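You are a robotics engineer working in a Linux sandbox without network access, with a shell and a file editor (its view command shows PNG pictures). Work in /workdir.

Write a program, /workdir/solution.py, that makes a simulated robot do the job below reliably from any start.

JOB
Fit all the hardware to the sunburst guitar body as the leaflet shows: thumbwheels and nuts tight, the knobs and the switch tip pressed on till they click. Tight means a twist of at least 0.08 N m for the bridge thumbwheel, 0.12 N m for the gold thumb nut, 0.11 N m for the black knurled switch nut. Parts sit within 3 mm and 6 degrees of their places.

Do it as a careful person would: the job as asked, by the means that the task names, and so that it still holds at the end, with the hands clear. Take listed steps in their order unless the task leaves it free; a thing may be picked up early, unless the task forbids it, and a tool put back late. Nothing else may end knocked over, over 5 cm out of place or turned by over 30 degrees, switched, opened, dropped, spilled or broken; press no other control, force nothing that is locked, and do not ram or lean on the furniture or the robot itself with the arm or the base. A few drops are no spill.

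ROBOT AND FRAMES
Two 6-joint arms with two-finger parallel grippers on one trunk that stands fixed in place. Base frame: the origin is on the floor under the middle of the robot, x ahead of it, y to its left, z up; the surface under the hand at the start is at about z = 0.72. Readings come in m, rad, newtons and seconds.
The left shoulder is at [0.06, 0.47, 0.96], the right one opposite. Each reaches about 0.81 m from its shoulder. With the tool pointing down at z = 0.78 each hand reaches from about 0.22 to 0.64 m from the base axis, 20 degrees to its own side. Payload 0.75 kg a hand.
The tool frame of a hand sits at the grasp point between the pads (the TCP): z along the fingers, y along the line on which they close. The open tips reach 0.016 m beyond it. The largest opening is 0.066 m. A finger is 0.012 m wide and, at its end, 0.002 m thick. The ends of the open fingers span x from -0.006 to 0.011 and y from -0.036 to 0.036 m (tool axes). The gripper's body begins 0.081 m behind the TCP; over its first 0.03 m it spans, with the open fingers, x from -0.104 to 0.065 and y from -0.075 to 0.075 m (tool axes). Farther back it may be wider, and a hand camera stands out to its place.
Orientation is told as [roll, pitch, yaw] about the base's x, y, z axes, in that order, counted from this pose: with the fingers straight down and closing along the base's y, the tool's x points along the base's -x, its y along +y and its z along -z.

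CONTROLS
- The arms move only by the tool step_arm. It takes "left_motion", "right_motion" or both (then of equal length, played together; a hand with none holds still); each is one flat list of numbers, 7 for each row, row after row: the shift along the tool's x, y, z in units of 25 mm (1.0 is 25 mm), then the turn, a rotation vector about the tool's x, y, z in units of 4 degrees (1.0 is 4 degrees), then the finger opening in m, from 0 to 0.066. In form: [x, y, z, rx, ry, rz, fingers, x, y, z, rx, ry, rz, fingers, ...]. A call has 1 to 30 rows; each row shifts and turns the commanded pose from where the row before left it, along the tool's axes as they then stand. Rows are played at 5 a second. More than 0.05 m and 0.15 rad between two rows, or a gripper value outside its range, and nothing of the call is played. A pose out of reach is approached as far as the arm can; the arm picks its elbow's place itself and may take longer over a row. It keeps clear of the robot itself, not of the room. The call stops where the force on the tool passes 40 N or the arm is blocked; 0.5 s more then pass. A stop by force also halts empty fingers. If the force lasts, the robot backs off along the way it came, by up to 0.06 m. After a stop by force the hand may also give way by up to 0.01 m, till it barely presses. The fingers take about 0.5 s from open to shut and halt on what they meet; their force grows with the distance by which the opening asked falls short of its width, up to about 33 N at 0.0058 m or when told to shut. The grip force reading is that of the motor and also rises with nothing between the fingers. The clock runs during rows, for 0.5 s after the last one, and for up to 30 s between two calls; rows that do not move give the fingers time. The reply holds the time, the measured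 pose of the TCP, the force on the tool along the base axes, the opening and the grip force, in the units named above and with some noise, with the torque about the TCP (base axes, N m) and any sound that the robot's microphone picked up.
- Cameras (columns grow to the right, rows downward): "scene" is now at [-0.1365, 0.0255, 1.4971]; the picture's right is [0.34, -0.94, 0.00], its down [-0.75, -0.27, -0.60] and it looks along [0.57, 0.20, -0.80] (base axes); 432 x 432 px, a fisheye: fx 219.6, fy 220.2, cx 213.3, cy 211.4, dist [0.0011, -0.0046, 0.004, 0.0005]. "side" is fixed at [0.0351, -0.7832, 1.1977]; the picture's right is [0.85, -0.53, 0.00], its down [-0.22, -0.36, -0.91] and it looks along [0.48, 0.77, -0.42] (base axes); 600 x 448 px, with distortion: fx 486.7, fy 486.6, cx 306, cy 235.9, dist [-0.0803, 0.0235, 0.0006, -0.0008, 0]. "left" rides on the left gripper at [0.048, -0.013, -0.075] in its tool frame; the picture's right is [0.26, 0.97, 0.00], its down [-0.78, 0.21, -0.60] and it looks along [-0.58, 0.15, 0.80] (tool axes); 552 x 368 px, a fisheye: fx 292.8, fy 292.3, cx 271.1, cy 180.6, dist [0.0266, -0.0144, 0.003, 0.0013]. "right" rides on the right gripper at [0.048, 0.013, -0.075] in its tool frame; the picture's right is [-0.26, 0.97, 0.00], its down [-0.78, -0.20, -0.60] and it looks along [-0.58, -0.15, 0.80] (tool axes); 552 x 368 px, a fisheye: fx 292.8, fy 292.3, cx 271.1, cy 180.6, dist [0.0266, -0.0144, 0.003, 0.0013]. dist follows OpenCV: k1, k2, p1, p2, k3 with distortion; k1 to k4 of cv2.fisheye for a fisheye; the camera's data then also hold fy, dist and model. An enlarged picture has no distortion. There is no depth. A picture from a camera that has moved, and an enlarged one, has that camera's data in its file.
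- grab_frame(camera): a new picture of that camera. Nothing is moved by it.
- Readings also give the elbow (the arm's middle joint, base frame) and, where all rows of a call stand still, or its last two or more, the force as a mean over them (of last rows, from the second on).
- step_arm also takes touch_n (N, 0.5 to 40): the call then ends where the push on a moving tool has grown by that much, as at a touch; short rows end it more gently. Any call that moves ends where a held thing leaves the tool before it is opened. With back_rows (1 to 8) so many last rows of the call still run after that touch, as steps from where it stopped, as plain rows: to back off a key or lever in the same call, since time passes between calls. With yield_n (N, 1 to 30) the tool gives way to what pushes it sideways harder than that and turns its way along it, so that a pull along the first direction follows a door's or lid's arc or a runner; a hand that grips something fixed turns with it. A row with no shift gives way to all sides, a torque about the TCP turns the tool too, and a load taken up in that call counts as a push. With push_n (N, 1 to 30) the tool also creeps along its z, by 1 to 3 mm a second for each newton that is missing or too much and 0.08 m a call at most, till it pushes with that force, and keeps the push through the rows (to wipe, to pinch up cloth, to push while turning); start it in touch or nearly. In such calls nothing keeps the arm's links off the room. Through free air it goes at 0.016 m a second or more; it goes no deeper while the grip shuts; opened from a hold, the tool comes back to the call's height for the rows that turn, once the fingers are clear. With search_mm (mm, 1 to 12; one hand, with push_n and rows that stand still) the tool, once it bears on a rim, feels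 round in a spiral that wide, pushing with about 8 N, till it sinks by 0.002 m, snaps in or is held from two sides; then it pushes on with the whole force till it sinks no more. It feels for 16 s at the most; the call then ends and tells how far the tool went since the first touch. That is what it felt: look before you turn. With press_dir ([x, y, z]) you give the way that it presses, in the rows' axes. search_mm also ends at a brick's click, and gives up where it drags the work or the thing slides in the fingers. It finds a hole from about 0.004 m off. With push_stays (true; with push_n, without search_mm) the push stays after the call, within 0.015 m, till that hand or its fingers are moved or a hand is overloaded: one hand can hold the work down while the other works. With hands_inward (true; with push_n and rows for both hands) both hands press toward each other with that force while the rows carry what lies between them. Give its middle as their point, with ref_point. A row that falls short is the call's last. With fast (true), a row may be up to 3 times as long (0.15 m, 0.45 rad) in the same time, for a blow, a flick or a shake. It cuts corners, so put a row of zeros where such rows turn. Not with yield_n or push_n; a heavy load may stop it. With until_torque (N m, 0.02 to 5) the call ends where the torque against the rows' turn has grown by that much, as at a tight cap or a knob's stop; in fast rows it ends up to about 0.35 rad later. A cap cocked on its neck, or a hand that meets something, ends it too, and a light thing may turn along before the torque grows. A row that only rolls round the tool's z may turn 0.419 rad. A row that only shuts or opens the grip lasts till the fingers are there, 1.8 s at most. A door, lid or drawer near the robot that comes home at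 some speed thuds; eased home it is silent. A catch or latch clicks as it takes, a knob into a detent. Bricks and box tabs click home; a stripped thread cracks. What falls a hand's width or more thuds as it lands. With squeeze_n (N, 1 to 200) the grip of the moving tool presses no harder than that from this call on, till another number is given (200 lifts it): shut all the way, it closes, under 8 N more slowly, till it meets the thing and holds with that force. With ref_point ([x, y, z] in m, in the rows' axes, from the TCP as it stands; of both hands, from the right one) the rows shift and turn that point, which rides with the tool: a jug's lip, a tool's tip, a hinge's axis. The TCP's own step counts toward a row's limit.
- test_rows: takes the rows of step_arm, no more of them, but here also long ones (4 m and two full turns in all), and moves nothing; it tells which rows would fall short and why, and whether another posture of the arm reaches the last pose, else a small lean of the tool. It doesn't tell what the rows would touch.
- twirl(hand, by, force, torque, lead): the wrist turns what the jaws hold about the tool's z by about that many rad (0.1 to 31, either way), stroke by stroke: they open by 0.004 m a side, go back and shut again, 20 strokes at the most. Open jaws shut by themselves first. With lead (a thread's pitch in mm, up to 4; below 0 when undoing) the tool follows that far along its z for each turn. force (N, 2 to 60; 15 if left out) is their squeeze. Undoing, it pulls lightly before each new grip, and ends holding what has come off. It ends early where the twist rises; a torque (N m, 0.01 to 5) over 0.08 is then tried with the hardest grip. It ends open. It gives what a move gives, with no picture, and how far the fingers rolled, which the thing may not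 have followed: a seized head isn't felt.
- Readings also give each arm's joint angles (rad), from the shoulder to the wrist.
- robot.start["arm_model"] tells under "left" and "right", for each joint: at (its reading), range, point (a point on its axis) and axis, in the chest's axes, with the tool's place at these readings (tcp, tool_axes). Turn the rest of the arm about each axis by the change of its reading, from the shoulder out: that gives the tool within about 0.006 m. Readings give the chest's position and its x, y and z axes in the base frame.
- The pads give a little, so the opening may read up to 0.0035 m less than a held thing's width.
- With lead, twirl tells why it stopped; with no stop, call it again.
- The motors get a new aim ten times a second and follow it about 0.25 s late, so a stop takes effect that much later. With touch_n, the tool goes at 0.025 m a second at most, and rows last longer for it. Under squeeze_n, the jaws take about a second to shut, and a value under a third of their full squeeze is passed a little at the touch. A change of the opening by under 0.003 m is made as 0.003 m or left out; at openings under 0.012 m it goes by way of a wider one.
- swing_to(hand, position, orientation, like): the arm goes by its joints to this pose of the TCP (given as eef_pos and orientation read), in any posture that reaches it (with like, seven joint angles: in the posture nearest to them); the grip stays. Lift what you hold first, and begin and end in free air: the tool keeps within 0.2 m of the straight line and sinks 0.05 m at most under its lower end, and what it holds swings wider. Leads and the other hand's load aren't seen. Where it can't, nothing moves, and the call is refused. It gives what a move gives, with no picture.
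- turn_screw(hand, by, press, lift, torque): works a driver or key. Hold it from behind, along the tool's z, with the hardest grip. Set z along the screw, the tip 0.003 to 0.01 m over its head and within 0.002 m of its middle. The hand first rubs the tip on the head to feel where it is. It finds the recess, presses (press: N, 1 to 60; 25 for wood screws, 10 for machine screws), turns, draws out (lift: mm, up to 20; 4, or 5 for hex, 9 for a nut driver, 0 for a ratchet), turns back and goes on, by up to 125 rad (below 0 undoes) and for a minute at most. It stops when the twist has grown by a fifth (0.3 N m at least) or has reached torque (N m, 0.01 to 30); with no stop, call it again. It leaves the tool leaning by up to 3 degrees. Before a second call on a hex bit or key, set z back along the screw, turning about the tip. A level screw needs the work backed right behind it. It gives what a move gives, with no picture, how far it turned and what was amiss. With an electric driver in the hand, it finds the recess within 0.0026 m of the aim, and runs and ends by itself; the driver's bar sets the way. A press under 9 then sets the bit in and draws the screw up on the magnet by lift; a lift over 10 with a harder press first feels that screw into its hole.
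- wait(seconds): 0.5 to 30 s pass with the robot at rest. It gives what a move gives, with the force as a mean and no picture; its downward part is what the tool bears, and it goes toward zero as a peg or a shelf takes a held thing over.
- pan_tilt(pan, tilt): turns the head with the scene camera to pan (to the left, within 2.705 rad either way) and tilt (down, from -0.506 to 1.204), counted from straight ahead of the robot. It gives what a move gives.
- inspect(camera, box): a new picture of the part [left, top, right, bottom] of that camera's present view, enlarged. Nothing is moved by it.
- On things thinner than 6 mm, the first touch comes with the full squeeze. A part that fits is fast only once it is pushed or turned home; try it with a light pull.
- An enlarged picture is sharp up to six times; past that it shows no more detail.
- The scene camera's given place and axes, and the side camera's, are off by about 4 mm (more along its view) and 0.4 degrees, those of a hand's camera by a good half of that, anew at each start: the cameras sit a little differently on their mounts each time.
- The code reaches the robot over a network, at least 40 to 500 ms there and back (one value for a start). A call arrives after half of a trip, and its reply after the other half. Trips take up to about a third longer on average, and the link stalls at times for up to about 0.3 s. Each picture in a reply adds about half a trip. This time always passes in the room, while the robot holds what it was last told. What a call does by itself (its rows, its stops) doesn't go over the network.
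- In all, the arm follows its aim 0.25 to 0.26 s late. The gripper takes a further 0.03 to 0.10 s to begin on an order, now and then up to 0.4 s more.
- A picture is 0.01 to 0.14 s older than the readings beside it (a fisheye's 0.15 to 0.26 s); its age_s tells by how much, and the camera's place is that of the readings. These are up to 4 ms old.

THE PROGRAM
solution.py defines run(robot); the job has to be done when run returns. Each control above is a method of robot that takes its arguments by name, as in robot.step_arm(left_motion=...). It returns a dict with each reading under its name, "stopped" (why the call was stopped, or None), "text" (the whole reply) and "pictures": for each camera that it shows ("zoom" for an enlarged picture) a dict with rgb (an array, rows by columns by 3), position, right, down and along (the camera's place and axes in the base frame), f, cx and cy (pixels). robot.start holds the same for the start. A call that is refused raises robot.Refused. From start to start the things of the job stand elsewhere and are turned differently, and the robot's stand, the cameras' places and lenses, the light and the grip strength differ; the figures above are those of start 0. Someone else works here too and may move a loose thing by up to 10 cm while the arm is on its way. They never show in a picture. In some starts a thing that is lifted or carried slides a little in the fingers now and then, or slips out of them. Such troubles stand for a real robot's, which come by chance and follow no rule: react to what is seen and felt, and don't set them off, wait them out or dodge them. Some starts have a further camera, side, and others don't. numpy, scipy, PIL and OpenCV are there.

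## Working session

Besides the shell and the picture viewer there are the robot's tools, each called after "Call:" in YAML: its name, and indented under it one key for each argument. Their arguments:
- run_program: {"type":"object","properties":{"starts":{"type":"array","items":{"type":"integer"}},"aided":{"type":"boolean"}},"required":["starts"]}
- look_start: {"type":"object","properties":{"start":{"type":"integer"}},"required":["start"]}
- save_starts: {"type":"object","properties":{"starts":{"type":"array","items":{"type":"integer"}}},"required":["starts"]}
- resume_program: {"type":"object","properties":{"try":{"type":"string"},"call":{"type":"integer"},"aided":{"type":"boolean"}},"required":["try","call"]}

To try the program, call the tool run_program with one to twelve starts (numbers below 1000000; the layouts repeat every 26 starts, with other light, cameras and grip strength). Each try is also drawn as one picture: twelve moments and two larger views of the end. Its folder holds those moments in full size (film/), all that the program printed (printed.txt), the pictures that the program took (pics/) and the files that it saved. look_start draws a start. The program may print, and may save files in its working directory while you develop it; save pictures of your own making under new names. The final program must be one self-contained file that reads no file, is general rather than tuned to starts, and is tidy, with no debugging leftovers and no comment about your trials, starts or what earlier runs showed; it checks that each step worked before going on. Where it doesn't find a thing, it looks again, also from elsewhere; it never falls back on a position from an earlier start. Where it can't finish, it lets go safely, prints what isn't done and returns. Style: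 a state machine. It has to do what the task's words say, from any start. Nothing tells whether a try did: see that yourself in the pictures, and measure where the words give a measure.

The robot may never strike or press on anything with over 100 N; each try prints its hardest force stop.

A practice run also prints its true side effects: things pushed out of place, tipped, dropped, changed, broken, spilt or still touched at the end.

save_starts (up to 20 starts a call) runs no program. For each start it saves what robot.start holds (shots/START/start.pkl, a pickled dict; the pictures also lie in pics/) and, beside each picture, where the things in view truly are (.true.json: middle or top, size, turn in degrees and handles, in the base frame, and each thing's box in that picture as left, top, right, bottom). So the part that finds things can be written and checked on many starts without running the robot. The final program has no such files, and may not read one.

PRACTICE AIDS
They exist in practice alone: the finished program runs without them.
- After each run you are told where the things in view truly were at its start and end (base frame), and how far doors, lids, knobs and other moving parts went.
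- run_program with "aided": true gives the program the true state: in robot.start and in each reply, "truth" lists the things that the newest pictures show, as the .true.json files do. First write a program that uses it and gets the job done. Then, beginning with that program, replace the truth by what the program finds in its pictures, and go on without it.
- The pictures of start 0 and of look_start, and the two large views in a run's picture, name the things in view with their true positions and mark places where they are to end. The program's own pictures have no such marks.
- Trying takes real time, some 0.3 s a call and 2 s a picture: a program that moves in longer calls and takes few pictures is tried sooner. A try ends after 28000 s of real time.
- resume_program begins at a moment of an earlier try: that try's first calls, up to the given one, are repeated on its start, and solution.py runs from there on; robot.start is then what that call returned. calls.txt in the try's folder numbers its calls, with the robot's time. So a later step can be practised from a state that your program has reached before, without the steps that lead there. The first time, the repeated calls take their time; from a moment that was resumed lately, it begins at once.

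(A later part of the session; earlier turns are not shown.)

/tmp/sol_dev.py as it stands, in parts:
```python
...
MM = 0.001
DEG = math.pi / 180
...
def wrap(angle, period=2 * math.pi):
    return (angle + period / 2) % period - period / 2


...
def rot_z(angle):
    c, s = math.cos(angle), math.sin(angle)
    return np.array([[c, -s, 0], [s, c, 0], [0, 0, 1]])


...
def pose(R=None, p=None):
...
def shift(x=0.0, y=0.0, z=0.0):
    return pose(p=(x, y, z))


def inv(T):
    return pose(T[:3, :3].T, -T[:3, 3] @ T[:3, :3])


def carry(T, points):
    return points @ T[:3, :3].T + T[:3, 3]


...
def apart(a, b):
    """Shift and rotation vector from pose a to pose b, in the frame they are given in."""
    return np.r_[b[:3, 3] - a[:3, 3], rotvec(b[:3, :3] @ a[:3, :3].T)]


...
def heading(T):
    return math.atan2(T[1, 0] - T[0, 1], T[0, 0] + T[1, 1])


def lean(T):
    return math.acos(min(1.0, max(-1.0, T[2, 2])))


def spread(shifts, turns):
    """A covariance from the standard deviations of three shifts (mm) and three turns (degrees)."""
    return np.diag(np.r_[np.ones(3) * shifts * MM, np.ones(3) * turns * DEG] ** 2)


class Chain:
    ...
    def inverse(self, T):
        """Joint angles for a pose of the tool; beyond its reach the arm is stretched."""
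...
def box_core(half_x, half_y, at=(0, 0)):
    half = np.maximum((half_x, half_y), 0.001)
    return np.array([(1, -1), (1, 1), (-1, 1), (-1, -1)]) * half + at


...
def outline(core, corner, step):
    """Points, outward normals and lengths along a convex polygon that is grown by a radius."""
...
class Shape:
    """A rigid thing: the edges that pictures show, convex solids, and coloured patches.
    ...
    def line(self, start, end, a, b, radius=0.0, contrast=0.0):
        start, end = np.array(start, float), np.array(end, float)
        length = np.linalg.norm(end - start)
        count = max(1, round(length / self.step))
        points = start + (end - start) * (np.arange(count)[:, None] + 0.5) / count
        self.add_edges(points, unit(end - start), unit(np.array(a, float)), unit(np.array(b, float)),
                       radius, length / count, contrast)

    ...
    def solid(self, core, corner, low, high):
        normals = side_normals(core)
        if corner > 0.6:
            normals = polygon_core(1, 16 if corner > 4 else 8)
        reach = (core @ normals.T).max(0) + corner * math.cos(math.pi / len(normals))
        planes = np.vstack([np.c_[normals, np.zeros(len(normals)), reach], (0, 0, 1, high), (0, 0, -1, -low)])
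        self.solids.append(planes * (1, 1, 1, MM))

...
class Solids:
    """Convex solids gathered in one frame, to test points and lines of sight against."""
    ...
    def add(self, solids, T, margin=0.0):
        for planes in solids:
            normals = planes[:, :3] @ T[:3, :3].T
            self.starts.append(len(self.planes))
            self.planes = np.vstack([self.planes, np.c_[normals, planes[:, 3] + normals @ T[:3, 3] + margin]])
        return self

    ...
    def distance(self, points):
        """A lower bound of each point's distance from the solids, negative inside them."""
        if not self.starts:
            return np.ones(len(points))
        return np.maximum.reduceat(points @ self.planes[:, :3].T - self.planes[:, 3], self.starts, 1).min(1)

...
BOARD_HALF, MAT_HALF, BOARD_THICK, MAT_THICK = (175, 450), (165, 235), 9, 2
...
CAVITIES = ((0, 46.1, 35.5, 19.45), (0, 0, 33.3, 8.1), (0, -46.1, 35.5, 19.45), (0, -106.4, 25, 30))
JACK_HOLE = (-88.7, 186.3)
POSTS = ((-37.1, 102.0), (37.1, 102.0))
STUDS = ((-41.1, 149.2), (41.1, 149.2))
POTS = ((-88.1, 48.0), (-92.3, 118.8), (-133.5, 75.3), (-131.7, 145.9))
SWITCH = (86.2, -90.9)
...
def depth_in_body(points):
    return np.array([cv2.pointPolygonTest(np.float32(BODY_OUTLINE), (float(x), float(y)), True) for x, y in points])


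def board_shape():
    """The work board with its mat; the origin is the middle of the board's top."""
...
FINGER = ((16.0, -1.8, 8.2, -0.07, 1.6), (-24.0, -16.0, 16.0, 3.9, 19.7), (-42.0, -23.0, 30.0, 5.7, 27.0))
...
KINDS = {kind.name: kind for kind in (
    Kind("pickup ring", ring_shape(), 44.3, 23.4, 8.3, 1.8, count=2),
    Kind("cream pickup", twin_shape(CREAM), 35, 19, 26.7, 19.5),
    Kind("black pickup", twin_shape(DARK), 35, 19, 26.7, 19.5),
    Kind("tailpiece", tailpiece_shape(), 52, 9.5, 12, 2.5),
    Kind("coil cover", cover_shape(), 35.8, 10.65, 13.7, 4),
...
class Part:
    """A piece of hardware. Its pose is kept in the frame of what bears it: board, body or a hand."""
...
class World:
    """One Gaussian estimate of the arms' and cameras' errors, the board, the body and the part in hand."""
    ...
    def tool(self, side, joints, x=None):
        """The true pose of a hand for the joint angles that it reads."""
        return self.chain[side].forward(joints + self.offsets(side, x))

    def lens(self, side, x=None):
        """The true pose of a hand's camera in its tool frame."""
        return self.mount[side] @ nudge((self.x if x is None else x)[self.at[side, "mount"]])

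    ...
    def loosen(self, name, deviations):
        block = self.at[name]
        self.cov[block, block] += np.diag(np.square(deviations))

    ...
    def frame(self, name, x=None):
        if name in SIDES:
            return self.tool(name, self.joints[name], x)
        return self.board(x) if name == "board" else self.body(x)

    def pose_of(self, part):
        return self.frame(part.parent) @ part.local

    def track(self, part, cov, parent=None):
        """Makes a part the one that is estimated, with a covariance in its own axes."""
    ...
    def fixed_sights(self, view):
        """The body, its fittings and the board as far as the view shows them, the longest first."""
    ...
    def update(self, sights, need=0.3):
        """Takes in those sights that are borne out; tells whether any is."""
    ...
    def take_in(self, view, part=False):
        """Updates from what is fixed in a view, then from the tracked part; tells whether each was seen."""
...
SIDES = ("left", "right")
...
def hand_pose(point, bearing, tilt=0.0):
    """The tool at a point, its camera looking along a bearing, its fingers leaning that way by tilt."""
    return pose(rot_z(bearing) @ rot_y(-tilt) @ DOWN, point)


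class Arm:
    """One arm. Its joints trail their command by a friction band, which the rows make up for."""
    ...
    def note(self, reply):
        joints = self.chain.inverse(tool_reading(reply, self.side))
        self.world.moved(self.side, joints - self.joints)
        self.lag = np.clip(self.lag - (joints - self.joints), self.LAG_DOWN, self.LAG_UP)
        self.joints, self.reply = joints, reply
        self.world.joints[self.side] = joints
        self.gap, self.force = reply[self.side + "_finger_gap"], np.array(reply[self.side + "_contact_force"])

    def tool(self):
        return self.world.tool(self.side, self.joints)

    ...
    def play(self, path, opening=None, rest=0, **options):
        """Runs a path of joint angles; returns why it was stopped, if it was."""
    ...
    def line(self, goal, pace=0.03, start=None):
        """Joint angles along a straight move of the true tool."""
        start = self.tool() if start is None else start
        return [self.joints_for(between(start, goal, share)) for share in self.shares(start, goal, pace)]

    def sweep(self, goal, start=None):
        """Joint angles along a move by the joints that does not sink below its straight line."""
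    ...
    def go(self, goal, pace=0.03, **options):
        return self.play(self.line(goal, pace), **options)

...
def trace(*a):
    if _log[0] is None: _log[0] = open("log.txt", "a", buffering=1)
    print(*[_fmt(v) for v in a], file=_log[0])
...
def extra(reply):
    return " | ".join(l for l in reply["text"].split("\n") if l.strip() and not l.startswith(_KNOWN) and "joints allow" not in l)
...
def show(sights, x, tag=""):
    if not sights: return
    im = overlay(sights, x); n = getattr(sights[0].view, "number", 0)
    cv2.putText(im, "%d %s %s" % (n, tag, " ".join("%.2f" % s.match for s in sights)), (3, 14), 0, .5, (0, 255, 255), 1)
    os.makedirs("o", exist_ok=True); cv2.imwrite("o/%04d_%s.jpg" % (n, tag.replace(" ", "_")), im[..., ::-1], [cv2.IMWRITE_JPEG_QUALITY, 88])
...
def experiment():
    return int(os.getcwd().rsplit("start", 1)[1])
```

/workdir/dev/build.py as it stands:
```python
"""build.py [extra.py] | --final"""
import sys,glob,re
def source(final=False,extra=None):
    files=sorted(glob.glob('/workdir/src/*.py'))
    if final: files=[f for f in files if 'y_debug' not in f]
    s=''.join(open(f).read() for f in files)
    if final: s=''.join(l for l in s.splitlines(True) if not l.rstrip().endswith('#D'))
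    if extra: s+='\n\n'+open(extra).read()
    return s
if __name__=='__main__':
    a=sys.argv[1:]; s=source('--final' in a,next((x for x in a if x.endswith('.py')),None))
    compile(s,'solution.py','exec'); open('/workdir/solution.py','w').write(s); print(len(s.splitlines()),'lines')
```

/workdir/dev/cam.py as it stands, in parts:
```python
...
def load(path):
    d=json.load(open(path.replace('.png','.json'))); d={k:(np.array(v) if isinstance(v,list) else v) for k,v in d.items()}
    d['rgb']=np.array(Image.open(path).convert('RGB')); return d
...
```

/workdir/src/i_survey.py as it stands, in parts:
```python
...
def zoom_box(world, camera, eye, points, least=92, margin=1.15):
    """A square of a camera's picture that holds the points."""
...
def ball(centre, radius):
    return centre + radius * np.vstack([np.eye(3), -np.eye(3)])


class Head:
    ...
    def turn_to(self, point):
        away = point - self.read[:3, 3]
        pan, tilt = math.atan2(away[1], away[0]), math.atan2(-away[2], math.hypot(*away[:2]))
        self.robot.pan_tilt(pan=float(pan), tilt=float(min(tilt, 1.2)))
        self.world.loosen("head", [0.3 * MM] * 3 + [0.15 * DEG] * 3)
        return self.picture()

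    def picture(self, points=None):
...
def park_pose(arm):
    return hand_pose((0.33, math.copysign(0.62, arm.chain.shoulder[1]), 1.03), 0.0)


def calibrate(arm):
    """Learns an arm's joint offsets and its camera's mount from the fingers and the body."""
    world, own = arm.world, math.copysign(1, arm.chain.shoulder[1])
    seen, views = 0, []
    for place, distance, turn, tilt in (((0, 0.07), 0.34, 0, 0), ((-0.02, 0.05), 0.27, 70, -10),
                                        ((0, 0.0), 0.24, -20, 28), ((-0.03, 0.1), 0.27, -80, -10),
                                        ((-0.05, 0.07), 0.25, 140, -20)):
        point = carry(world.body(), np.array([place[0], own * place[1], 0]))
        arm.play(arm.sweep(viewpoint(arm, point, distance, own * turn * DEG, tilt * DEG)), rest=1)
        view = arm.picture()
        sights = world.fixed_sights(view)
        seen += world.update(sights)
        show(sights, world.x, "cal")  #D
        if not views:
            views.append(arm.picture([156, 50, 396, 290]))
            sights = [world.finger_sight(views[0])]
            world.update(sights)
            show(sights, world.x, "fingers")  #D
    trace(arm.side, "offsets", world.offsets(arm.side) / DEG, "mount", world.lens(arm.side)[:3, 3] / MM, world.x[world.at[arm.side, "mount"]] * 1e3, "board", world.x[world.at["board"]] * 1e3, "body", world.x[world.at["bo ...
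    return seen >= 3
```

View /tmp/m1.png

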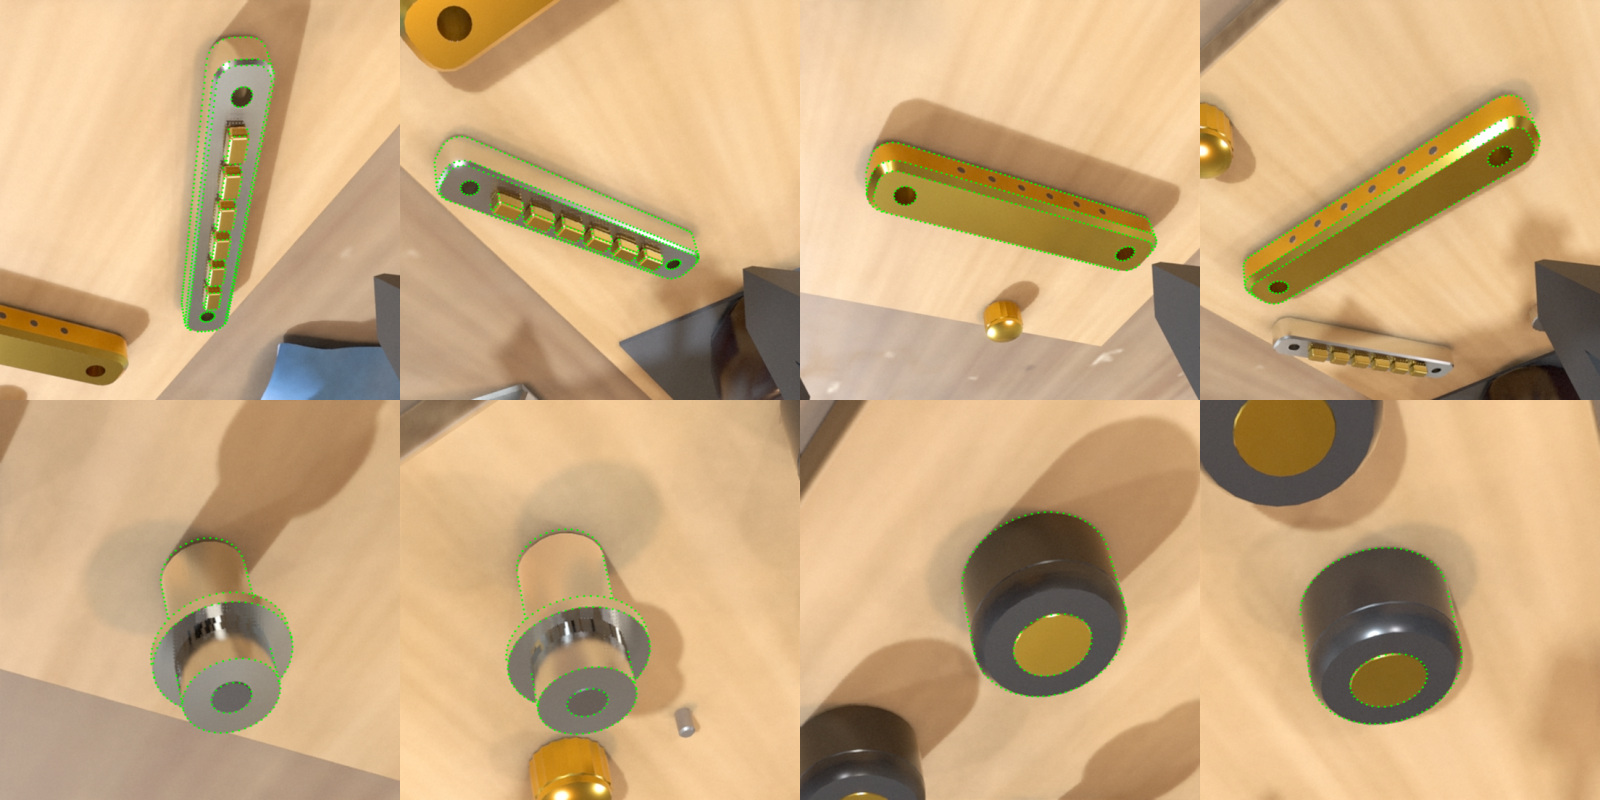

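```bash
cd /workdir; cat > src/j_plan.py <<'E'


# ---------------------------------------------------------------- planning grasps

REACH = 0.594
HOVER = 0.03
TILTS = np.array([0, 8, 15, 22, 28, 34, 40, 46, 52, -10, -20, -28, -35]) * DEG


@functools.lru_cache(maxsize=80)
def hand_points(gap):
    """Points on the fingers, their tips a gap (mm) apart, and on the gripper's body."""
    sections, points = np.array(FINGER)[::-1], []
    for z in (16, 13, 10, 6, 1, -5, -13, -24, -33, -42, -60):
        low, high, inner, outer = (np.interp(z, sections[:, 0], column) for column in sections[:, 1:].T)
        for y in (inner, outer) if z < 16 else (outer,):
            points += [(x, side * (y + gap / 2), z) for side in (-1, 1)
                       for x in np.linspace(low, high, 4 if z > 0 else 6)]
    body = [(x, y, z) for x in np.linspace(-104, 68, 7) for y in np.linspace(-75, 75, 5) for z in (-76, -125)]
    return np.array(points) * MM, np.array(body) * MM


def grasp_at(kind, tilt, along=0.0):
    """The tool's pose in the frame of a part that it holds upright with this tilt."""
    x = 3.2 + (3.5 if abs(tilt) < 43 * DEG else 1.0) * np.clip(tilt / (30 * DEG), -1, 1)
    corner = max((8.2 - x) * math.sin(tilt), (x + 1.8) * math.sin(-tilt))
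    return hand_pose((along, 0, kind.grip_low + corner * MM), 0, tilt) @ shift(-x * MM, 0, -16 * MM)


def spins(kind, T):
    """The poses of a part that look alike and leave the fingers' closing line level."""
    if kind.round and lean(T) < 10 * DEG:
        return [pose(rot_z(turn * DEG), T[:3, 3]) for turn in range(0, 360, 15)]
    if kind.round:
        T = T @ pose(rot_z(math.atan2(T[2, 1], T[2, 0])))
    return [T, T @ pose(rot_z(math.pi))]


def raised(T, height):
    return shift(z=height) @ T


class Room:
    """What a hand has to keep clear of near a point."""

    def __init__(self, world, point, but=None):
        board, body = world.board(), world.body()
        leaflet = np.array([[-math.cos(0.25), 0, math.sin(0.25), -(BOARD_HALF[0] + 5) * MM * math.cos(0.25)]])
        self.ground = Solids().add([np.array([[0, 0, 1, -BOARD_THICK * MM]]), leaflet], board)
        self.ground.add(world.board_shape.solids, board).add(world.body_solids, body)
        self.things = Solids()
        if np.linalg.norm(point - body[:3, 3]) < 0.3:
            self.things.add(world.fittings.solids, body)
        for part in world.parts:
            T = world.pose_of(part)
            if part is not but and part.known and np.linalg.norm(T[:3, 3] - point) < 0.07 + part.kind.radius:
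                self.things.add([part.kind.hull], T)

    def cost(self, T, gap):
        """Nothing where the hand has plenty of room, infinite where it touches."""
        fingers, body = (carry(T, points) for points in hand_points(round(gap / MM)))
        bulk = min(self.ground.distance(body).min(), self.things.distance(body).min()) / MM
        if bulk < 1 or self.ground.distance(fingers).min() < 0.4 * MM:
            return math.inf
        room = self.things.distance(fingers).min() / MM
        return math.inf if room < 0.3 else max(0, 5 - room) ** 2 / 8 + max(0, 12 - bulk) / 8


def posture_cost(arm, T):
    """How awkward a pose of the tool is for an arm; infinite where it is out of reach."""
    stretch = max(arm.chain.stretch(T), arm.chain.stretch(raised(T, HOVER)))
    if not 0.2 < stretch < REACH or T[0, 3] - arm.chain.hand * T[0, 2] < 0.2:
        return math.inf
    joints = arm.chain.inverse(T)
    spare = np.minimum(joints - arm.chain.range[:, 0], arm.chain.range[:, 1] - joints)
    if spare.min() < 0.12 or joints[4] < 0.3:
        return math.inf
    tilt = math.acos(min(1.0, -T[2, 2])) / DEG
    return (tilt / 25) ** 2 + 0.1 * joints[5] ** 2 + 40 * max(0, stretch - 0.565)


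def best_hold(arm, room, poses, grasp, gaps):
    """The cheapest of a part's poses for a grasp: cost, pose, and the fingers' opening."""
    best = math.inf, None, None
    for cost, i in sorted((posture_cost(arm, T @ grasp), i) for i, T in enumerate(poses)):
        if cost >= best[0] - 0.05:
            break
        for rank, gap in enumerate(gaps):
            total = cost + 0.8 * rank + room.cost(poses[i] @ grasp, gap)
            if total < best[0]:
                best = total, poses[i], gap
    return best


def grasps(kind):
    return [(grasp_at(kind, tilt, along), abs(along) / 0.02) for tilt in TILTS
            for along in ((0,) if kind.round else (0, -0.012))]


def pick_gaps(kind):
    return kind.grip_width + 12 * MM, kind.grip_width + 7 * MM


def release_gaps(kind):
    return (kind.grip_width + 6 * MM,)


class Move:
    """One way for one arm to carry a part: its poses at both ends, the grasp and the opening before it."""

    def __init__(self, cost, arm, grasp, start, gap, end):
        self.cost, self.arm, self.grasp, self.start, self.gap, self.end = cost, arm, grasp, start, gap, end


def moves(world, arm, part, start, end):
    """All grasps by which an arm can carry a part from one pose to another, cheapest first."""
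    kind, found = part.kind, []
    here, there = Room(world, start[:3, 3], part), Room(world, end[:3, 3], part)
    starts, ends = spins(kind, start), spins(kind, end)
    for grasp, extra_cost in grasps(kind):
        last, finish, _ = best_hold(arm, there, ends, grasp, release_gaps(kind))
        if finish is not None:
            first, begin, gap = best_hold(arm, here, starts, grasp, pick_gaps(kind))
            if begin is not None:
                found.append(Move(first + last + extra_cost, arm, grasp, begin, gap, finish))
    return sorted(found, key=lambda move: move.cost)


def rest_places(world, part, arms):
    """Free, flat places on the body to set a part down on, those in easy reach of the arms first."""
    kind, body = part.kind, world.body()
    grid = np.mgrid[-150:151:12, -200:201:12].reshape(2, -1).T.astype(float)
    taken = Solids().add(world.fittings.solids, np.eye(4))
    holes = Shape()
    for x, y, half_x, half_y in CAVITIES + ((*JACK_HOLE, 8, 8),):
        holes.solid(box_core(half_x - 6, half_y - 6, (x, y)), 0, -5, 5)
    taken.add(holes.solids, np.eye(4))
    for other in world.parts:
        if other is not part and other.known and other.parent == "body":
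            taken.add([other.kind.hull], raised(other.local, 1 * MM - other.local[2, 3]))
    grid = np.c_[grid, np.full(len(grid), 1.2)][depth_in_body(grid) > 24] * MM
    reach = np.max([np.linalg.norm((carry(body, grid) - arm.chain.shoulder)[:, :2], axis=1) for arm in arms], 0)
    places = []
    for point in grid[np.argsort(reach)]:
        for turn in (0,) if kind.round else (0, 25, -25, 55, -55, 90):
            T = pose(rot_z(turn * DEG), point)
            outline_points = carry(T, np.c_[outline(box_core(kind.half[0] / MM - kind.half[1] / MM, 0), kind.half[1] / MM, 6)[:, :2] * MM] @ np.eye(2, 3))
            if (taken.distance(outline_points).min() > 13 * MM and taken.distance(point[None])[0] > 13 * MM
                    and depth_in_body(outline_points[:, :2] / MM).min() > (14 if kind.round else -5)):
                places.append(body @ raised(T, -1.2 * MM))
                if len(places) >= 12:
                    return places
    return places


def next_move(world, arms, part, goal):
    """The move that takes a part to its goal, or else to where the other hand or another grasp can; and which."""
    start = world.pose_of(part)
    direct = [move for arm in arms for move in moves(world, arm, part, start, goal)[:1]]
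    best = min(direct, key=lambda move: move.cost, default=None)
    cost, final = best.cost if best else math.inf, True
    if cost > 5:
        for place in rest_places(world, part, arms)[::2]:
            onward = min((m.cost for arm in arms for m in moves(world, arm, part, place, goal)[:1]), default=math.inf)
            for move in (m for arm in arms if onward + 3 < cost for m in moves(world, arm, part, start, place)[:1]):
                if move.cost + onward + 3 < cost:
                    best, cost, final = move, move.cost + onward + 3, False
    return best, final
E
cat > src/k_handle.py <<'E'


# ---------------------------------------------------------------- handling

def at_rest(sideways, turn):
    """The covariance of a part that lies on something level."""
    return spread(np.array([sideways, sideways, 0.5]), np.array([0.4, 0.4, turn]))


def travel(arm, goal, opening=None):
    """Goes to a pose by way of a height at which the hand and its load clear everything."""
    here, high = arm.tool(), arm.world.body()[2, 3] + 0.075
    d = apart(here, goal)
    if np.linalg.norm(d[:2]) > 0.02 or np.linalg.norm(d[3:]) > 0.25:
        up, over = (raised(T, max(0.0, high - T[2, 3])) for T in (here, goal))
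        path = arm.line(up) if up[2, 3] > here[2, 3] + 2 * MM else []
        arm.play(path + arm.sweep(raised(over, 8 * MM), up), opening)
    return arm.go(goal, 0.02, opening=opening, rest=1)


def look(arm, points=None, part=False, least=110):
    """Takes a picture, enlarged round the points if there are any, and updates the world from it."""
    world = arm.world
    eye = arm.tool() @ world.lens(arm.side)
    box = None if points is None else zoom_box(world, arm.side, eye, points, least, 1.25)
    return world.take_in(arm.picture(box), part)


def corners(world, part):
    return carry(world.pose_of(part), part.kind.corners)


def aligned(kind, T, like):
    """The pose T of a part, spun about its axis as near to another pose as its symmetry allows."""
    turn = heading(inv(T) @ like)
    return T @ pose(rot_z(turn if kind.round else math.pi * round(turn / math.pi)))


def pick(move, part):
    """Finds a part close up, closes the fingers on it and lifts it; tells whether it is held."""
    arm, kind, world = move.arm, part.kind, move.arm.world
    goal = lambda: aligned(kind, world.pose_of(part), move.start) @ move.grasp
    travel(arm, raised(goal(), HOVER), move.gap)
    look(arm)
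    doubt = at_rest(3, 4) if lean(move.start) < 10 * DEG else spread(2, 5)
    world.track(part, doubt)
    if not look(arm, np.vstack([corners(world, part), ball(world.pose_of(part)[:3, 3], 0.018)]), True)[1]:
        return False
    for height in (10 * MM, 0):
        arm.go(raised(goal(), height), 0.008, rest=1)
        look(arm, corners(world, part), True)
        trace("grasp error", apart(raised(goal(), height), arm.tool()) * 1e3)  #D
    arm.play([], 0.0, rest=5)
    part.local = aligned(kind, part.local, inv(world.frame(part.parent)) @ move.start)
    world.track(part, spread(1.0, np.array([1.5, 3.0, 1.5])), arm.side)
    part.local[1, 3] = 0.0
    arm.go(raised(arm.tool(), HOVER), 0.012, rest=1)
    held = look(arm, corners(world, part), True)[1]
    trace("held", held, arm.gap, apart(inv(move.grasp), part.local) * 1e3)  #D
    return held


def holding(arm, part, T):
    """The tool's pose that puts the held part at T."""
    return T @ inv(part.local)


def set_down(move, part):
    """Sets a held part down on the body and lets go."""
    arm, world = move.arm, move.arm.world
    place = inv(world.body()) @ move.end
    goal = lambda height: holding(arm, part, raised(world.body() @ place, height))
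    travel(arm, goal(HOVER))
    look(arm)
    arm.go(goal(8 * MM), 0.01, rest=1)
    look(arm, part=True)
    arm.go(goal(0), 0.004, rest=1)
    trace("set down", apart(goal(0), arm.tool()) * 1e3)  #D
    arm.play([], part.kind.grip_width + 8 * MM, rest=4)
    world.track(part, at_rest(1.5, 3), "body")
    part.local = pose(rot_z(heading(part.local)), (*part.local[:2, 3], 0))
    arm.go(raised(arm.tool(), HOVER), 0.012, rest=1)
    return look(arm, corners(world, part), True)[1]
E
sed -i 's/        sights = world.fixed_sights(view)\n        seen += world.update(sights)//' src/i_survey.py
python3 - <<'E'
s=open('/workdir/src/i_survey.py').read()
s=s.replace('''        view = arm.picture()
        sights = world.fixed_sights(view)
        seen += world.update(sights)
        show(sights, world.x, "cal")  #D
''','''        seen += world.take_in(arm.picture())[0]
''')
open('/workdir/src/i_survey.py','w').write(s)
E
cat > dev/exp.py <<'E'
NAMES={'cream twin-coil pickup':'cream pickup','black twin-coil pickup':'black pickup','narrow copper coil':'copper coil','white coil cover':'coil cover','six-saddle bridge':'bridge','gold tailpiece':'tailpiece','cream switch washer':'washer','barrel jack':'jack','bridge thumbwheel':'thumbwheel','gold thumb nut':'thumb nut','amber speed knob':'amber knob','pickup ring':'pickup ring'}
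def setup(robot,sides=SIDES):
    world=World(robot.start); arms={s:Arm(robot,world,s) for s in SIDES}; head=Head(robot,world)
    for a in arms.values(): a.play(a.sweep(park_pose(a)))
    world.take_in(head.turn_to(world.body()[:3,3]))
    c=world.board()[:3,3]; world.take_in(head.picture(c+np.array([(i*.2,j*.25,0) for i in (-1,1) for j in (-1,1)])))
    for s in sides:
        a=arms[s]; calibrate(a); travel(a,park_pose(a))
    W=np.array([t['centre'] for t in robot.start['truth'] if 'washer' in t['name']][0]); B=np.r_[W[:2]+(.088,.2756),.729]
    for t in robot.start['truth']:
        k=KINDS[NAMES[t['name']]]; p=np.array(t['centre'])-B; p[2]=round((t['foot_top_z'][0]-.729)*1000)/1000
        world.parts.append(Part(k,'board',pose(rot_z((t['yaw']+90)*DEG),p)))
    lay=experiment()%26
    for name,p in {1:(('black knob',(.337,-.307)),('switch nut',(.511,-.207))),10:(('black knob',(.358,-.296)),('switch nut',(.33,-.236)))}.get(lay,()):
        world.parts.append(Part(KINDS[name],'board',pose(None,(*(p-B[:2]),0))))
    return world,arms
def get(world,name):
    return min((p for p in world.parts if p.kind.name==name and not p.fitted),key=lambda p:abs(p.local[2,3])*10+abs(p.local[0,3]))
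def bring(world,arms,part,place,only=None):
    """returns move with part held"""
    for _ in range(3):
        goal=world.body()@place
        move,final=next_move(world,list(arms.values()),part,goal)
        if move and final and only and move.arm.side!=only:
            for pl in rest_places(world,part,list(arms.values())):
                m=moves(world,move.arm,part,world.pose_of(part),pl)
                if m: move,final=m[0],False; break
        if only and part.parent=='body': move,final=moves(world,arms[only],part,world.pose_of(part),goal)[0],True
        trace('PLAN',part.kind.name,move.arm.side,final,move.cost,'tilt',math.acos(-move.grasp[2,2])/DEG,'end',(inv(world.body())@move.end)[:3,3]*1e3)
        if not pick(move,part): print('pick failed',part.kind.name); return None
        if final: return move
        set_down(move,part); travel(move.arm,park_pose(move.arm))
def status(world,part,place,tag):
    T=inv(place)@inv(world.body())@world.pose_of(part); trace('STATUS',tag,'xyz',T[:3,3]*1e3,'axis',T[:2,2]/DEG,'yaw',wrap(heading(T),math.pi)/DEG); return T[2,3]
def lower(move,part,xy,entry,heights):
    arm,world=move.arm,move.arm.world; place=inv(world.body())@move.end; place[2,3]=0
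    goal=lambda z: holding(arm,part,raised(world.body()@place,z*MM))
    pts=lambda: np.vstack([corners(world,part),ball(carry(world.body(),np.array([*xy,0])*MM),.02)])
    travel(arm,goal(entry+22)); look(arm); look(arm,pts(),True); status(world,part,place,'hover')
    for z in heights:
        arm.go(goal(z),.003,rest=1); status(world,part,place,'blind %g'%z); world.loosen('part',[.15*MM]*3+[.3*DEG,.6*DEG,0 if part.kind.round else .3*DEG]); look(arm,pts(),True); status(world,part,place,'seen %g'%z)
    return place,pts
def leave(arm,part,place,pts):
    world=arm.world; arm.play([],part.kind.grip_width+8*MM,rest=4)
    world.track(part,spread(np.array([1,1,3]),2),'body'); look(arm,pts(),True); status(world,part,place,'released')
    arm.go(raised(arm.tool(),HOVER),.012,rest=1); look(arm); look(arm,pts(),True); status(world,part,place,'left'); part.fitted=True
def spin(arm,part,place,pts,n,**o):
    world=arm.world
    for i in range(n):
        r=arm.robot.twirl(hand=arm.side,**o); arm.note(r); arm.opening=arm.gap; trace('TWIRL t',r['clock'],arm.gap,arm.joints[5],r['stopped'],extra(r),r[arm.side+'_moment'])
        world.track(part,spread(np.array([.6,.6,2]),1),'body'); look(arm,pts(),True); status(world,part,place,'twirl %d'%i); trace('tool',(inv(world.body()@place)@arm.tool())[:3,3]*1e3)
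        if r['stopped']: break
E
cat > /tmp/x.py <<'E'
def run(robot):
    n=experiment()//26; world,arms=setup(robot,('left',) if n==2 else ('right',) if n==4 else SIDES)
    def do(name,xy,final,entry,heights,only=None):
        part=get(world,name); move=bring(world,arms,part,shift(xy[0]*MM,xy[1]*MM,final*MM),only)
        if move: return (move.arm,part,*lower(move,part,xy,entry,heights))
    if n==0:
        a=do('thumbwheel',POSTS[0],2,21,(30,25,23,20,17,12,8,6),'left'); spin(*a,6,by=6.3,lead=.8,torque=.1); leave(*a)
    if n==1:
        a=do('tailpiece',(0,149.2),3,22,(31,26,24,21,18,12,6,2),'left'); leave(*a); travel(a[0],park_pose(a[0]))
        a=do('thumb nut',STUDS[0],15,22,(31,26,24,21,19,17),'left'); spin(*a,6,by=6.3,lead=1,torque=.15); leave(*a)
    if n==2:
        a=do('black pickup',(0,46.1),-14,0,(9,4,2,-1,-4,-10,-14,-17)); leave(*a)
        a=do('copper coil',(0,0),-14,0,(9,4,2,-1,-4,-10,-14,-17)); leave(*a)
        a=do('pickup ring',(0,46.1),0,13,(22,17,15,12,8,3,0)); leave(*a)
    if n==3:
        a=do('amber knob',POTS[0],2,13,(22,17,15,12,10,8,5,2,0,-3,-6),'left'); leave(*a); travel(a[0],park_pose(a[0]))
        a=do('jack',JACK_HOLE,-18,0,(9,4,2,-1,-4,-10,-18,-21),'left'); leave(*a)
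    if n==4:
        a=do('washer',SWITCH,0,23,(26,15,12,10,7,3,1.5)); leave(*a)
E
cat dev/exp.py /tmp/x.py > /tmp/xx.py; python3 dev/build.py /tmp/xx.py
cat > /tmp/p.py <<'E'
exec(open('/workdir/dev/lib.py').read()); exec(open('/workdir/dev/exp.py').read())
import json
class R: pass
def fake(lay):
    r=R(); r.start=pickle.load(open(f'/workdir/shots/{lay}/start.pkl','rb')); world=World(r.start); arms={s:Arm(r,world,s) for s in SIDES}
    T=json.load(open(f'/workdir/shots/{lay}/pics/000_scene.true.json')); T=[v for v in T.values() if isinstance(v,list) and v and isinstance(v[0],dict)][0]
    W=np.array([t['centre'] for t in T if 'washer' in t['name']][0]); B=np.r_[W[:2]+(.088,.2756),.729]
    world.x[world.at['board']]=*B,0; world.x[world.at['body']]=B[0],B[1]+.006,0
    for t in T:
        k=KINDS[NAMES[t['name']]]; p=np.array(t['centre'])-B; p[2]=round((t['foot_top_z'][0]-.729)*1000)/1000
        world.parts.append(Part(k,'board',pose(rot_z((t['yaw']+90)*DEG),p)))
    return world,arms
G={'thumbwheel':(*POSTS[1],2),'tailpiece':(0,149.2,3),'bridge':(0,102,8),'thumb nut':(*STUDS[1],15),'black pickup':(0,46.1,-14),'cream pickup':(0,-46.1,-14),'copper coil':(0,0,-14),'pickup ring':(0,-46.1,0),'coil cover':(0,0,0),'amber knob':(*POTS[0],2),'jack':(*JACK_HOLE,-18),'washer':(*SWITCH,0)}
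if __name__=='__main__':
  for lay in map(int,sys.argv[1:]):
    world,arms=fake(lay); print('layout',lay)
    for part in world.parts:
        t0=time.time(); m,f=next_move(world,list(arms.values()),part,world.body()@shift(*np.array(G[part.kind.name])*MM))
        print(' ',part.kind.name,part.local[:3,3]*1e3,m and (m.arm.side,f,round(m.cost,1),round(math.asin(m.grasp[0,2])/DEG),(inv(world.body())@m.end)[:3,3]*1e3,round(heading(m.end)/DEG)),round(time.time()-t0,2))
E
python3 /tmp/p.py 7 4
```

```text
1569 lines
layout 7
  cream pickup [117.  314.4   0. ] ('left', False, np.float64(0.8), 15, array([-78.,  -8.,   0.]), -90) 0.5
  pickup ring [117.  397.4   0. ] ('left', False, np.float64(0.8), 15, array([-78., -32.,   0.]), -90) 0.69
  black pickup [  2.  314.4   0. ] ('left', True, np.float64(0.3), 8, array([  0. ,  46.1, -14. ]), 0) 0.03
  pickup ring [ -7.  415.4   0. ] ('left', False, np.float64(0.2), 0, array([-90.,  28.,   0.]), -90) 0.68
  copper coil [-86.  314.4   0. ] ('left', True, np.float64(1.9), -10, array([  0.,   0., -14.]), 180) 0.02
  coil cover [-168.   324.4    0. ] ('left', True, np.float64(2.1), -20, array([0., 0., 0.]), 180) 0.02
  bridge [  11.  -385.6    0. ] ('right', False, np.float64(0.1), 0, array([-78.,  16.,   0.]), 55) 0.48
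  tailpiece [  97.  -385.6    0. ] ('right', False, np.float64(0.5), 8, array([-90.,   4.,   0.]), -25) 0.58
  washer [ -88.  -275.6    8. ] None 0.3
  jack [ 102.  -429.6    0. ] ('right', True, np.float64(4.5), 34, array([-88.7, 186.3, -18. ]), 60) 0.03
  thumbwheel [-183.  -266.6   -9. ] ('right', False, np.float64(0.1), 0, array([-102.,   16.,    0.]), 60) 0.66
  thumb nut [-182.  -363.6   -9. ] ('right', False, np.float64(1.1), 8, array([-102.,   16.,    0.]), 60) 0.64
  thumbwheel [ 116.  -320.6    0. ] ('right', True, np.float64(3.5), 28, array([ 37.1, 102. ,   2. ]), 60) 0.03
  thumb nut [  56.  -432.6    0. ] ('right', False, np.float64(0.0), 0, array([-102.,   16.,    0.]), 60) 0.41
  amber knob [-138.  -275.6    0. ] ('right', True, np.float64(0.3), 0, array([-88.1,  48. ,   2. ]), 60) 0.05
  amber knob [-138.  -371.6    0. ] ('right', True, np.float64(0.3), 0, array([-88.1,  48. ,   2. ]), 60) 0.04
layout 4
  cream pickup [114.  287.4   0. ] ('left', False, np.float64(4.7), 34, array([-90.,   4.,   0.]), -25) 0.59
  pickup ring [117.  397.4   0. ] ('left', False, np.float64(4.6), 34, array([-90.,  28.,   0.]), -90) 0.82
  black pickup [-39.  319.4   0. ] ('left', False, np.float64(5.0), 34, array([-90.,   4.,   0.]), -25) 0.44
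  pickup ring [  2.  397.4   0. ] None 0.77
  copper coil [-112.   290.4    0. ] ('left', False, np.float64(3.1), 22, array([-102.,   16.,    0.]), -55) 0.37
  coil cover [-128.   413.4    0. ] ('left', False, np.float64(3.8), -28, array([-102.,   16.,    0.]), 155) 0.47
  bridge [  50.  -287.6    0. ] ('right', False, np.float64(0.8), 8, array([-90.,   4.,   0.]), -25) 0.45
  tailpiece [  97.  -385.6    0. ] ('right', False, np.float64(1.1), 15, array([-90.,   4.,   0.]), -25) 0.57
  washer [ -88.  -275.6    8. ] None 0.14
  jack [  91.  -441.6    0. ] ('right', False, np.float64(1.6), 22, array([-138.,  112.,    0.]), 60) 0.27
  thumbwheel [  65.  -349.6    0. ] ('right', False, np.float64(1.3), 15, array([-102.,   76.,    0.]), 45) 0.36
  thumb nut [-121.  -335.6    0. ] ('right', False, np.float64(1.3), 15, array([-102.,   76.,    0.]), 45) 0.42
  thumbwheel [ 123.  -283.6    0. ] ('right', False, np.float64(1.8), 22, array([-90.,  76.,   0.]), 45) 0.34
  thumb nut [   5.  -413.6    0. ] ('right', False, np.float64(1.2), 15, array([-102.,   76.,    0.]), 45) 0.4
  amber knob [-181.  -274.6  -12. ] None 0.75
  amber knob [-116.  -376.6    0. ] ('right', True, np.float64(0.8), 15, array([-88.1,  48. ,   2. ]), 45) 0.04
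```

```bash
cd /workdir; sed -i "s/do('washer',SWITCH,0,23,(26,15,12,10,7,3,1.5))/do('washer',SWITCH,2.5,23,(26,15,12,10,7,3))/" /tmp/x.py; cat > dev/mk.sh <<'E'
cd /workdir; cat dev/exp.py /tmp/x.py > /tmp/xx.py; python3 dev/build.py /tmp/xx.py; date
E
sh dev/mk.sh
```

```text
1569 lines
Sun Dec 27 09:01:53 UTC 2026
```

Call:
run_program:
  starts: [7,33,59,85,111]
  aided: true

```text
start 7: the program ran to its end; ended at 430 s after 99 calls; force stops 0; side effects: none; picture: runs/014_start7/film.png
truly, at the start (base frame, m): cream twin-coil pickup middle [0.54, 0.285, 0.742], turned -90.0 degrees; pickup ring middle [0.54, 0.368, 0.733], turned -90.0 degrees; black twin-coil pickup middle [0.425, 0.285, 0.742], turned -90.0 degrees; pickup ring middle [0.416, 0.386, 0.733], turned 152.0 degrees; narrow copper coil middle [0.337, 0.285, 0.742], turned -120.0 degrees; white coil cover middle [0.255, 0.295, 0.736], turned -35.0 degrees; six-saddle bridge middle [0.434, -0.415, 0.736], turned -12.0 degrees; gold tailpiece middle [0.52, -0.415, 0.735], turned -90.0 degrees; cream switch washer middle [0.335, -0.305, 0.738], turned -90.0 degrees; barrel jack middle [0.525, -0.459, 0.743], turned -81.0 degrees; bridge thumbwheel middle [0.24, -0.296, 0.723], turned 127.0 degrees; gold thumb nut middle [0.241, -0.393, 0.726], turned -74.0 degrees; bridge thumbwheel middle [0.539, -0.35, 0.732], turned -10.0 degrees; gold thumb nut middle [0.479, -0.462, 0.735], turned 166.0 degrees; amber speed knob middle [0.285, -0.305, 0.736], turned -90.0 degrees; amber speed knob middle [0.285, -0.401, 0.736], turned -90.0 degrees
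truly, at the end (base frame, m): cream twin-coil pickup middle [0.54, 0.285, 0.742], turned -90.0 degrees; pickup ring middle [0.54, 0.368, 0.733], turned -90.0 degrees; black twin-coil pickup middle [0.425, 0.285, 0.742], turned -90.0 degrees; pickup ring middle [0.416, 0.386, 0.733], turned 152.0 degrees; narrow copper coil middle [0.337, 0.285, 0.742], turned -120.0 degrees; white coil cover middle [0.255, 0.295, 0.736], turned -35.0 degrees; six-saddle bridge middle [0.434, -0.415, 0.736], turned -12.0 degrees; gold tailpiece middle [0.52, -0.415, 0.735], turned -90.0 degrees; cream switch washer middle [0.335, -0.305, 0.738], turned -90.0 degrees; barrel jack middle [0.525, -0.459, 0.743], turned -81.0 degrees; bridge thumbwheel middle [0.24, -0.296, 0.723], turned 127.0 degrees; gold thumb nut middle [0.241, -0.393, 0.726], turned -74.0 degrees; bridge thumbwheel middle [0.388, 0.078, 0.78], turned -66.0 degrees; gold thumb nut middle [0.479, -0.462, 0.735], turned 166.0 degrees; amber speed knob middle [0.285, -0.305, 0.736], turned -90.0 degrees; amber speed knob middle [0.285, -0.401, 0.736], turned -90.0 degrees

start 33: the program ran to its end; ended at 333 s after 149 calls; force stops 0; side effects: none; picture: runs/014_start33/film.png
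truly, at the start (base frame, m): cream twin-coil pickup middle [0.54, 0.285, 0.742], turned -90.0 degrees; pickup ring middle [0.54, 0.368, 0.733], turned -90.0 degrees; black twin-coil pickup middle [0.425, 0.285, 0.742], turned -90.0 degrees; pickup ring middle [0.416, 0.386, 0.733], turned 152.0 degrees; narrow copper coil middle [0.337, 0.285, 0.742], turned -120.0 degrees; white coil cover middle [0.255, 0.295, 0.736], turned -35.0 degrees; six-saddle bridge middle [0.434, -0.415, 0.736], turned -12.0 degrees; gold tailpiece middle [0.52, -0.415, 0.735], turned -90.0 degrees; cream switch washer middle [0.335, -0.305, 0.738], turned -90.0 degrees; barrel jack middle [0.525, -0.459, 0.743], turned -81.0 degrees; bridge thumbwheel middle [0.24, -0.296, 0.723], turned 127.0 degrees; gold thumb nut middle [0.241, -0.393, 0.726], turned -74.0 degrees; bridge thumbwheel middle [0.539, -0.35, 0.732], turned -10.0 degrees; gold thumb nut middle [0.479, -0.462, 0.735], turned 166.0 degrees; amber speed knob middle [0.285, -0.305, 0.736], turned -90.0 degrees; amber speed knob middle [0.285, -0.401, 0.736], turned -90.0 degrees
truly, at the end (base frame, m): cream twin-coil pickup middle [0.54, 0.285, 0.742], turned -90.0 degrees; pickup ring middle [0.54, 0.368, 0.733], turned -90.0 degrees; black twin-coil pickup middle [0.425, 0.285, 0.742], turned -90.0 degrees; pickup ring middle [0.416, 0.386, 0.733], turned 152.0 degrees; narrow copper coil middle [0.337, 0.285, 0.742], turned -120.0 degrees; white coil cover middle [0.255, 0.295, 0.736], turned -35.0 degrees; six-saddle bridge middle [0.434, -0.415, 0.736], turned -12.0 degrees; gold tailpiece middle [0.427, 0.123, 0.783], turned 90.0 degrees; cream switch washer middle [0.335, -0.305, 0.738], turned -90.0 degrees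; barrel jack middle [0.525, -0.459, 0.743], turned -81.0 degrees; bridge thumbwheel middle [0.24, -0.296, 0.723], turned 127.0 degrees; gold thumb nut middle [0.241, -0.393, 0.726], turned -74.0 degrees; bridge thumbwheel middle [0.539, -0.35, 0.732], turned -10.0 degrees; gold thumb nut middle [0.386, 0.124, 0.8], turned 69.0 degrees; amber speed knob middle [0.285, -0.305, 0.736], turned -90.0 degrees; amber speed knob middle [0.285, -0.401, 0.736], turned -90.0 degrees

start 59: the program ran to its end; ended at 201 s after 127 calls; force stops 0; side effects: none; picture: runs/014_start59/film.png
truly, at the start (base frame, m): cream twin-coil pickup middle [0.54, 0.285, 0.742], turned -90.0 degrees; pickup ring middle [0.54, 0.368, 0.733], turned -90.0 degrees; black twin-coil pickup middle [0.425, 0.285, 0.742], turned -90.0 degrees; pickup ring middle [0.416, 0.386, 0.733], turned 152.0 degrees; narrow copper coil middle [0.337, 0.285, 0.742], turned -120.0 degrees; white coil cover middle [0.255, 0.295, 0.736], turned -35.0 degrees; six-saddle bridge middle [0.434, -0.415, 0.736], turned -12.0 degrees; gold tailpiece middle [0.52, -0.415, 0.735], turned -90.0 degrees; cream switch washer middle [0.335, -0.305, 0.738], turned -90.0 degrees; barrel jack middle [0.525, -0.459, 0.743], turned -81.0 degrees; bridge thumbwheel middle [0.24, -0.296, 0.723], turned 127.0 degrees; gold thumb nut middle [0.241, -0.393, 0.726], turned -74.0 degrees; bridge thumbwheel middle [0.539, -0.35, 0.732], turned -10.0 degrees; gold thumb nut middle [0.479, -0.462, 0.735], turned 166.0 degrees; amber speed knob middle [0.285, -0.305, 0.736], turned -90.0 degrees; amber speed knob middle [0.285, -0.401, 0.736], turned -90.0 degrees
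truly, at the end (base frame, m): cream twin-coil pickup middle [0.54, 0.285, 0.742], turned -90.0 degrees; pickup ring middle [0.54, 0.368, 0.733], turned -90.0 degrees; black twin-coil pickup middle [0.425, 0.022, 0.773], turned -90.0 degrees; pickup ring middle [0.426, 0.021, 0.778], turned -90.0 degrees; narrow copper coil middle [0.429, -0.024, 0.781], turned 90.0 degrees; white coil cover middle [0.255, 0.295, 0.736], turned -35.0 degrees; six-saddle bridge middle [0.434, -0.415, 0.736], turned -12.0 degrees; gold tailpiece middle [0.52, -0.415, 0.735], turned -90.0 degrees; cream switch washer middle [0.335, -0.305, 0.738], turned -90.0 degrees; barrel jack middle [0.525, -0.459, 0.743], turned -81.0 degrees; bridge thumbwheel middle [0.24, -0.296, 0.723], turned 127.0 degrees; gold thumb nut middle [0.241, -0.393, 0.726], turned -74.0 degrees; bridge thumbwheel middle [0.539, -0.35, 0.732], turned -10.0 degrees; gold thumb nut middle [0.479, -0.462, 0.735], turned 166.0 degrees; amber speed knob middle [0.285, -0.305, 0.736], turned -90.0 degrees; amber speed knob middle [0.285, -0.401, 0.736], turned -90.0 degrees

start 85: the program ran to its end; ended at 233 s after 157 calls; force stops 1, the hardest at 40 N; side effects: none; picture: runs/014_start85/film.png
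truly, at the start (base frame, m): cream twin-coil pickup middle [0.54, 0.285, 0.742], turned -90.0 degrees; pickup ring middle [0.54, 0.368, 0.733], turned -90.0 degrees; black twin-coil pickup middle [0.425, 0.285, 0.742], turned -90.0 degrees; pickup ring middle [0.416, 0.386, 0.733], turned 152.0 degrees; narrow copper coil middle [0.337, 0.285, 0.742], turned -120.0 degrees; white coil cover middle [0.255, 0.295, 0.736], turned -35.0 degrees; six-saddle bridge middle [0.434, -0.415, 0.736], turned -12.0 degrees; gold tailpiece middle [0.52, -0.415, 0.735], turned -90.0 degrees; cream switch washer middle [0.335, -0.305, 0.738], turned -90.0 degrees; barrel jack middle [0.525, -0.459, 0.743], turned -81.0 degrees; bridge thumbwheel middle [0.24, -0.296, 0.723], turned 127.0 degrees; gold thumb nut middle [0.241, -0.393, 0.726], turned -74.0 degrees; bridge thumbwheel middle [0.539, -0.35, 0.732], turned -10.0 degrees; gold thumb nut middle [0.479, -0.462, 0.735], turned 166.0 degrees; amber speed knob middle [0.285, -0.305, 0.736], turned -90.0 degrees; amber speed knob middle [0.285, -0.401, 0.736], turned -90.0 degrees
truly, at the end (base frame, m): cream twin-coil pickup middle [0.54, 0.285, 0.742], turned -90.0 degrees; pickup ring middle [0.54, 0.368, 0.733], turned -90.0 degrees; black twin-coil pickup middle [0.425, 0.285, 0.742], turned -90.0 degrees; pickup ring middle [0.416, 0.386, 0.733], turned 152.0 degrees; narrow copper coil middle [0.337, 0.285, 0.742], turned -120.0 degrees; white coil cover middle [0.255, 0.295, 0.736], turned -35.0 degrees; six-saddle bridge middle [0.434, -0.415, 0.736], turned -12.0 degrees; gold tailpiece middle [0.52, -0.415, 0.735], turned -90.0 degrees; cream switch washer middle [0.335, -0.305, 0.738], turned -90.0 degrees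; barrel jack middle [0.337, 0.162, 0.77], turned -4.0 degrees; bridge thumbwheel middle [0.24, -0.296, 0.723], turned 127.0 degrees; gold thumb nut middle [0.241, -0.393, 0.726], turned -74.0 degrees; bridge thumbwheel middle [0.539, -0.35, 0.732], turned -10.0 degrees; gold thumb nut middle [0.479, -0.462, 0.735], turned 166.0 degrees; amber speed knob middle [0.337, 0.025, 0.784], turned -58.0 degrees; amber speed knob middle [0.285, -0.401, 0.736], turned -90.0 degrees

start 111: the program ran to its end; ended at 82 s after 51 calls; force stops 0; side effects: none; picture: runs/014_start111/film.png
truly, at the start (base frame, m): cream twin-coil pickup middle [0.54, 0.285, 0.742], turned -90.0 degrees; pickup ring middle [0.54, 0.368, 0.733], turned -90.0 degrees; black twin-coil pickup middle [0.425, 0.285, 0.742], turned -90.0 degrees; pickup ring middle [0.416, 0.386, 0.733], turned 152.0 degrees; narrow copper coil middle [0.337, 0.285, 0.742], turned -120.0 degrees; white coil cover middle [0.255, 0.295, 0.736], turned -35.0 degrees; six-saddle bridge middle [0.434, -0.415, 0.736], turned -12.0 degrees; gold tailpiece middle [0.52, -0.415, 0.735], turned -90.0 degrees; cream switch washer middle [0.335, -0.305, 0.738], turned -90.0 degrees; barrel jack middle [0.525, -0.459, 0.743], turned -81.0 degrees; bridge thumbwheel middle [0.24, -0.296, 0.723], turned 127.0 degrees; gold thumb nut middle [0.241, -0.393, 0.726], turned -74.0 degrees; bridge thumbwheel middle [0.539, -0.35, 0.732], turned -10.0 degrees; gold thumb nut middle [0.479, -0.462, 0.735], turned 166.0 degrees; amber speed knob middle [0.285, -0.305, 0.736], turned -90.0 degrees; amber speed knob middle [0.285, -0.401, 0.736], turned -90.0 degrees
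truly, at the end (base frame, m): cream twin-coil pickup middle [0.54, 0.285, 0.742], turned -90.0 degrees; pickup ring middle [0.54, 0.368, 0.733], turned -90.0 degrees; black twin-coil pickup middle [0.425, 0.285, 0.742], turned -90.0 degrees; pickup ring middle [0.416, 0.386, 0.733], turned 152.0 degrees; narrow copper coil middle [0.337, 0.285, 0.742], turned -120.0 degrees; white coil cover middle [0.255, 0.295, 0.736], turned -35.0 degrees; six-saddle bridge middle [0.434, -0.415, 0.736], turned -12.0 degrees; gold tailpiece middle [0.52, -0.415, 0.735], turned -90.0 degrees; cream switch washer middle [0.515, -0.112, 0.775], turned -66.0 degrees; barrel jack middle [0.525, -0.459, 0.743], turned -81.0 degrees; bridge thumbwheel middle [0.24, -0.296, 0.723], turned 127.0 degrees; gold thumb nut middle [0.241, -0.393, 0.726], turned -74.0 degrees; bridge thumbwheel middle [0.539, -0.35, 0.732], turned -10.0 degrees; gold thumb nut middle [0.479, -0.462, 0.735], turned 166.0 degrees; amber speed knob middle [0.285, -0.305, 0.736], turned -90.0 degrees; amber speed knob middle [0.285, -0.401, 0.736], turned -90.0 degrees
```

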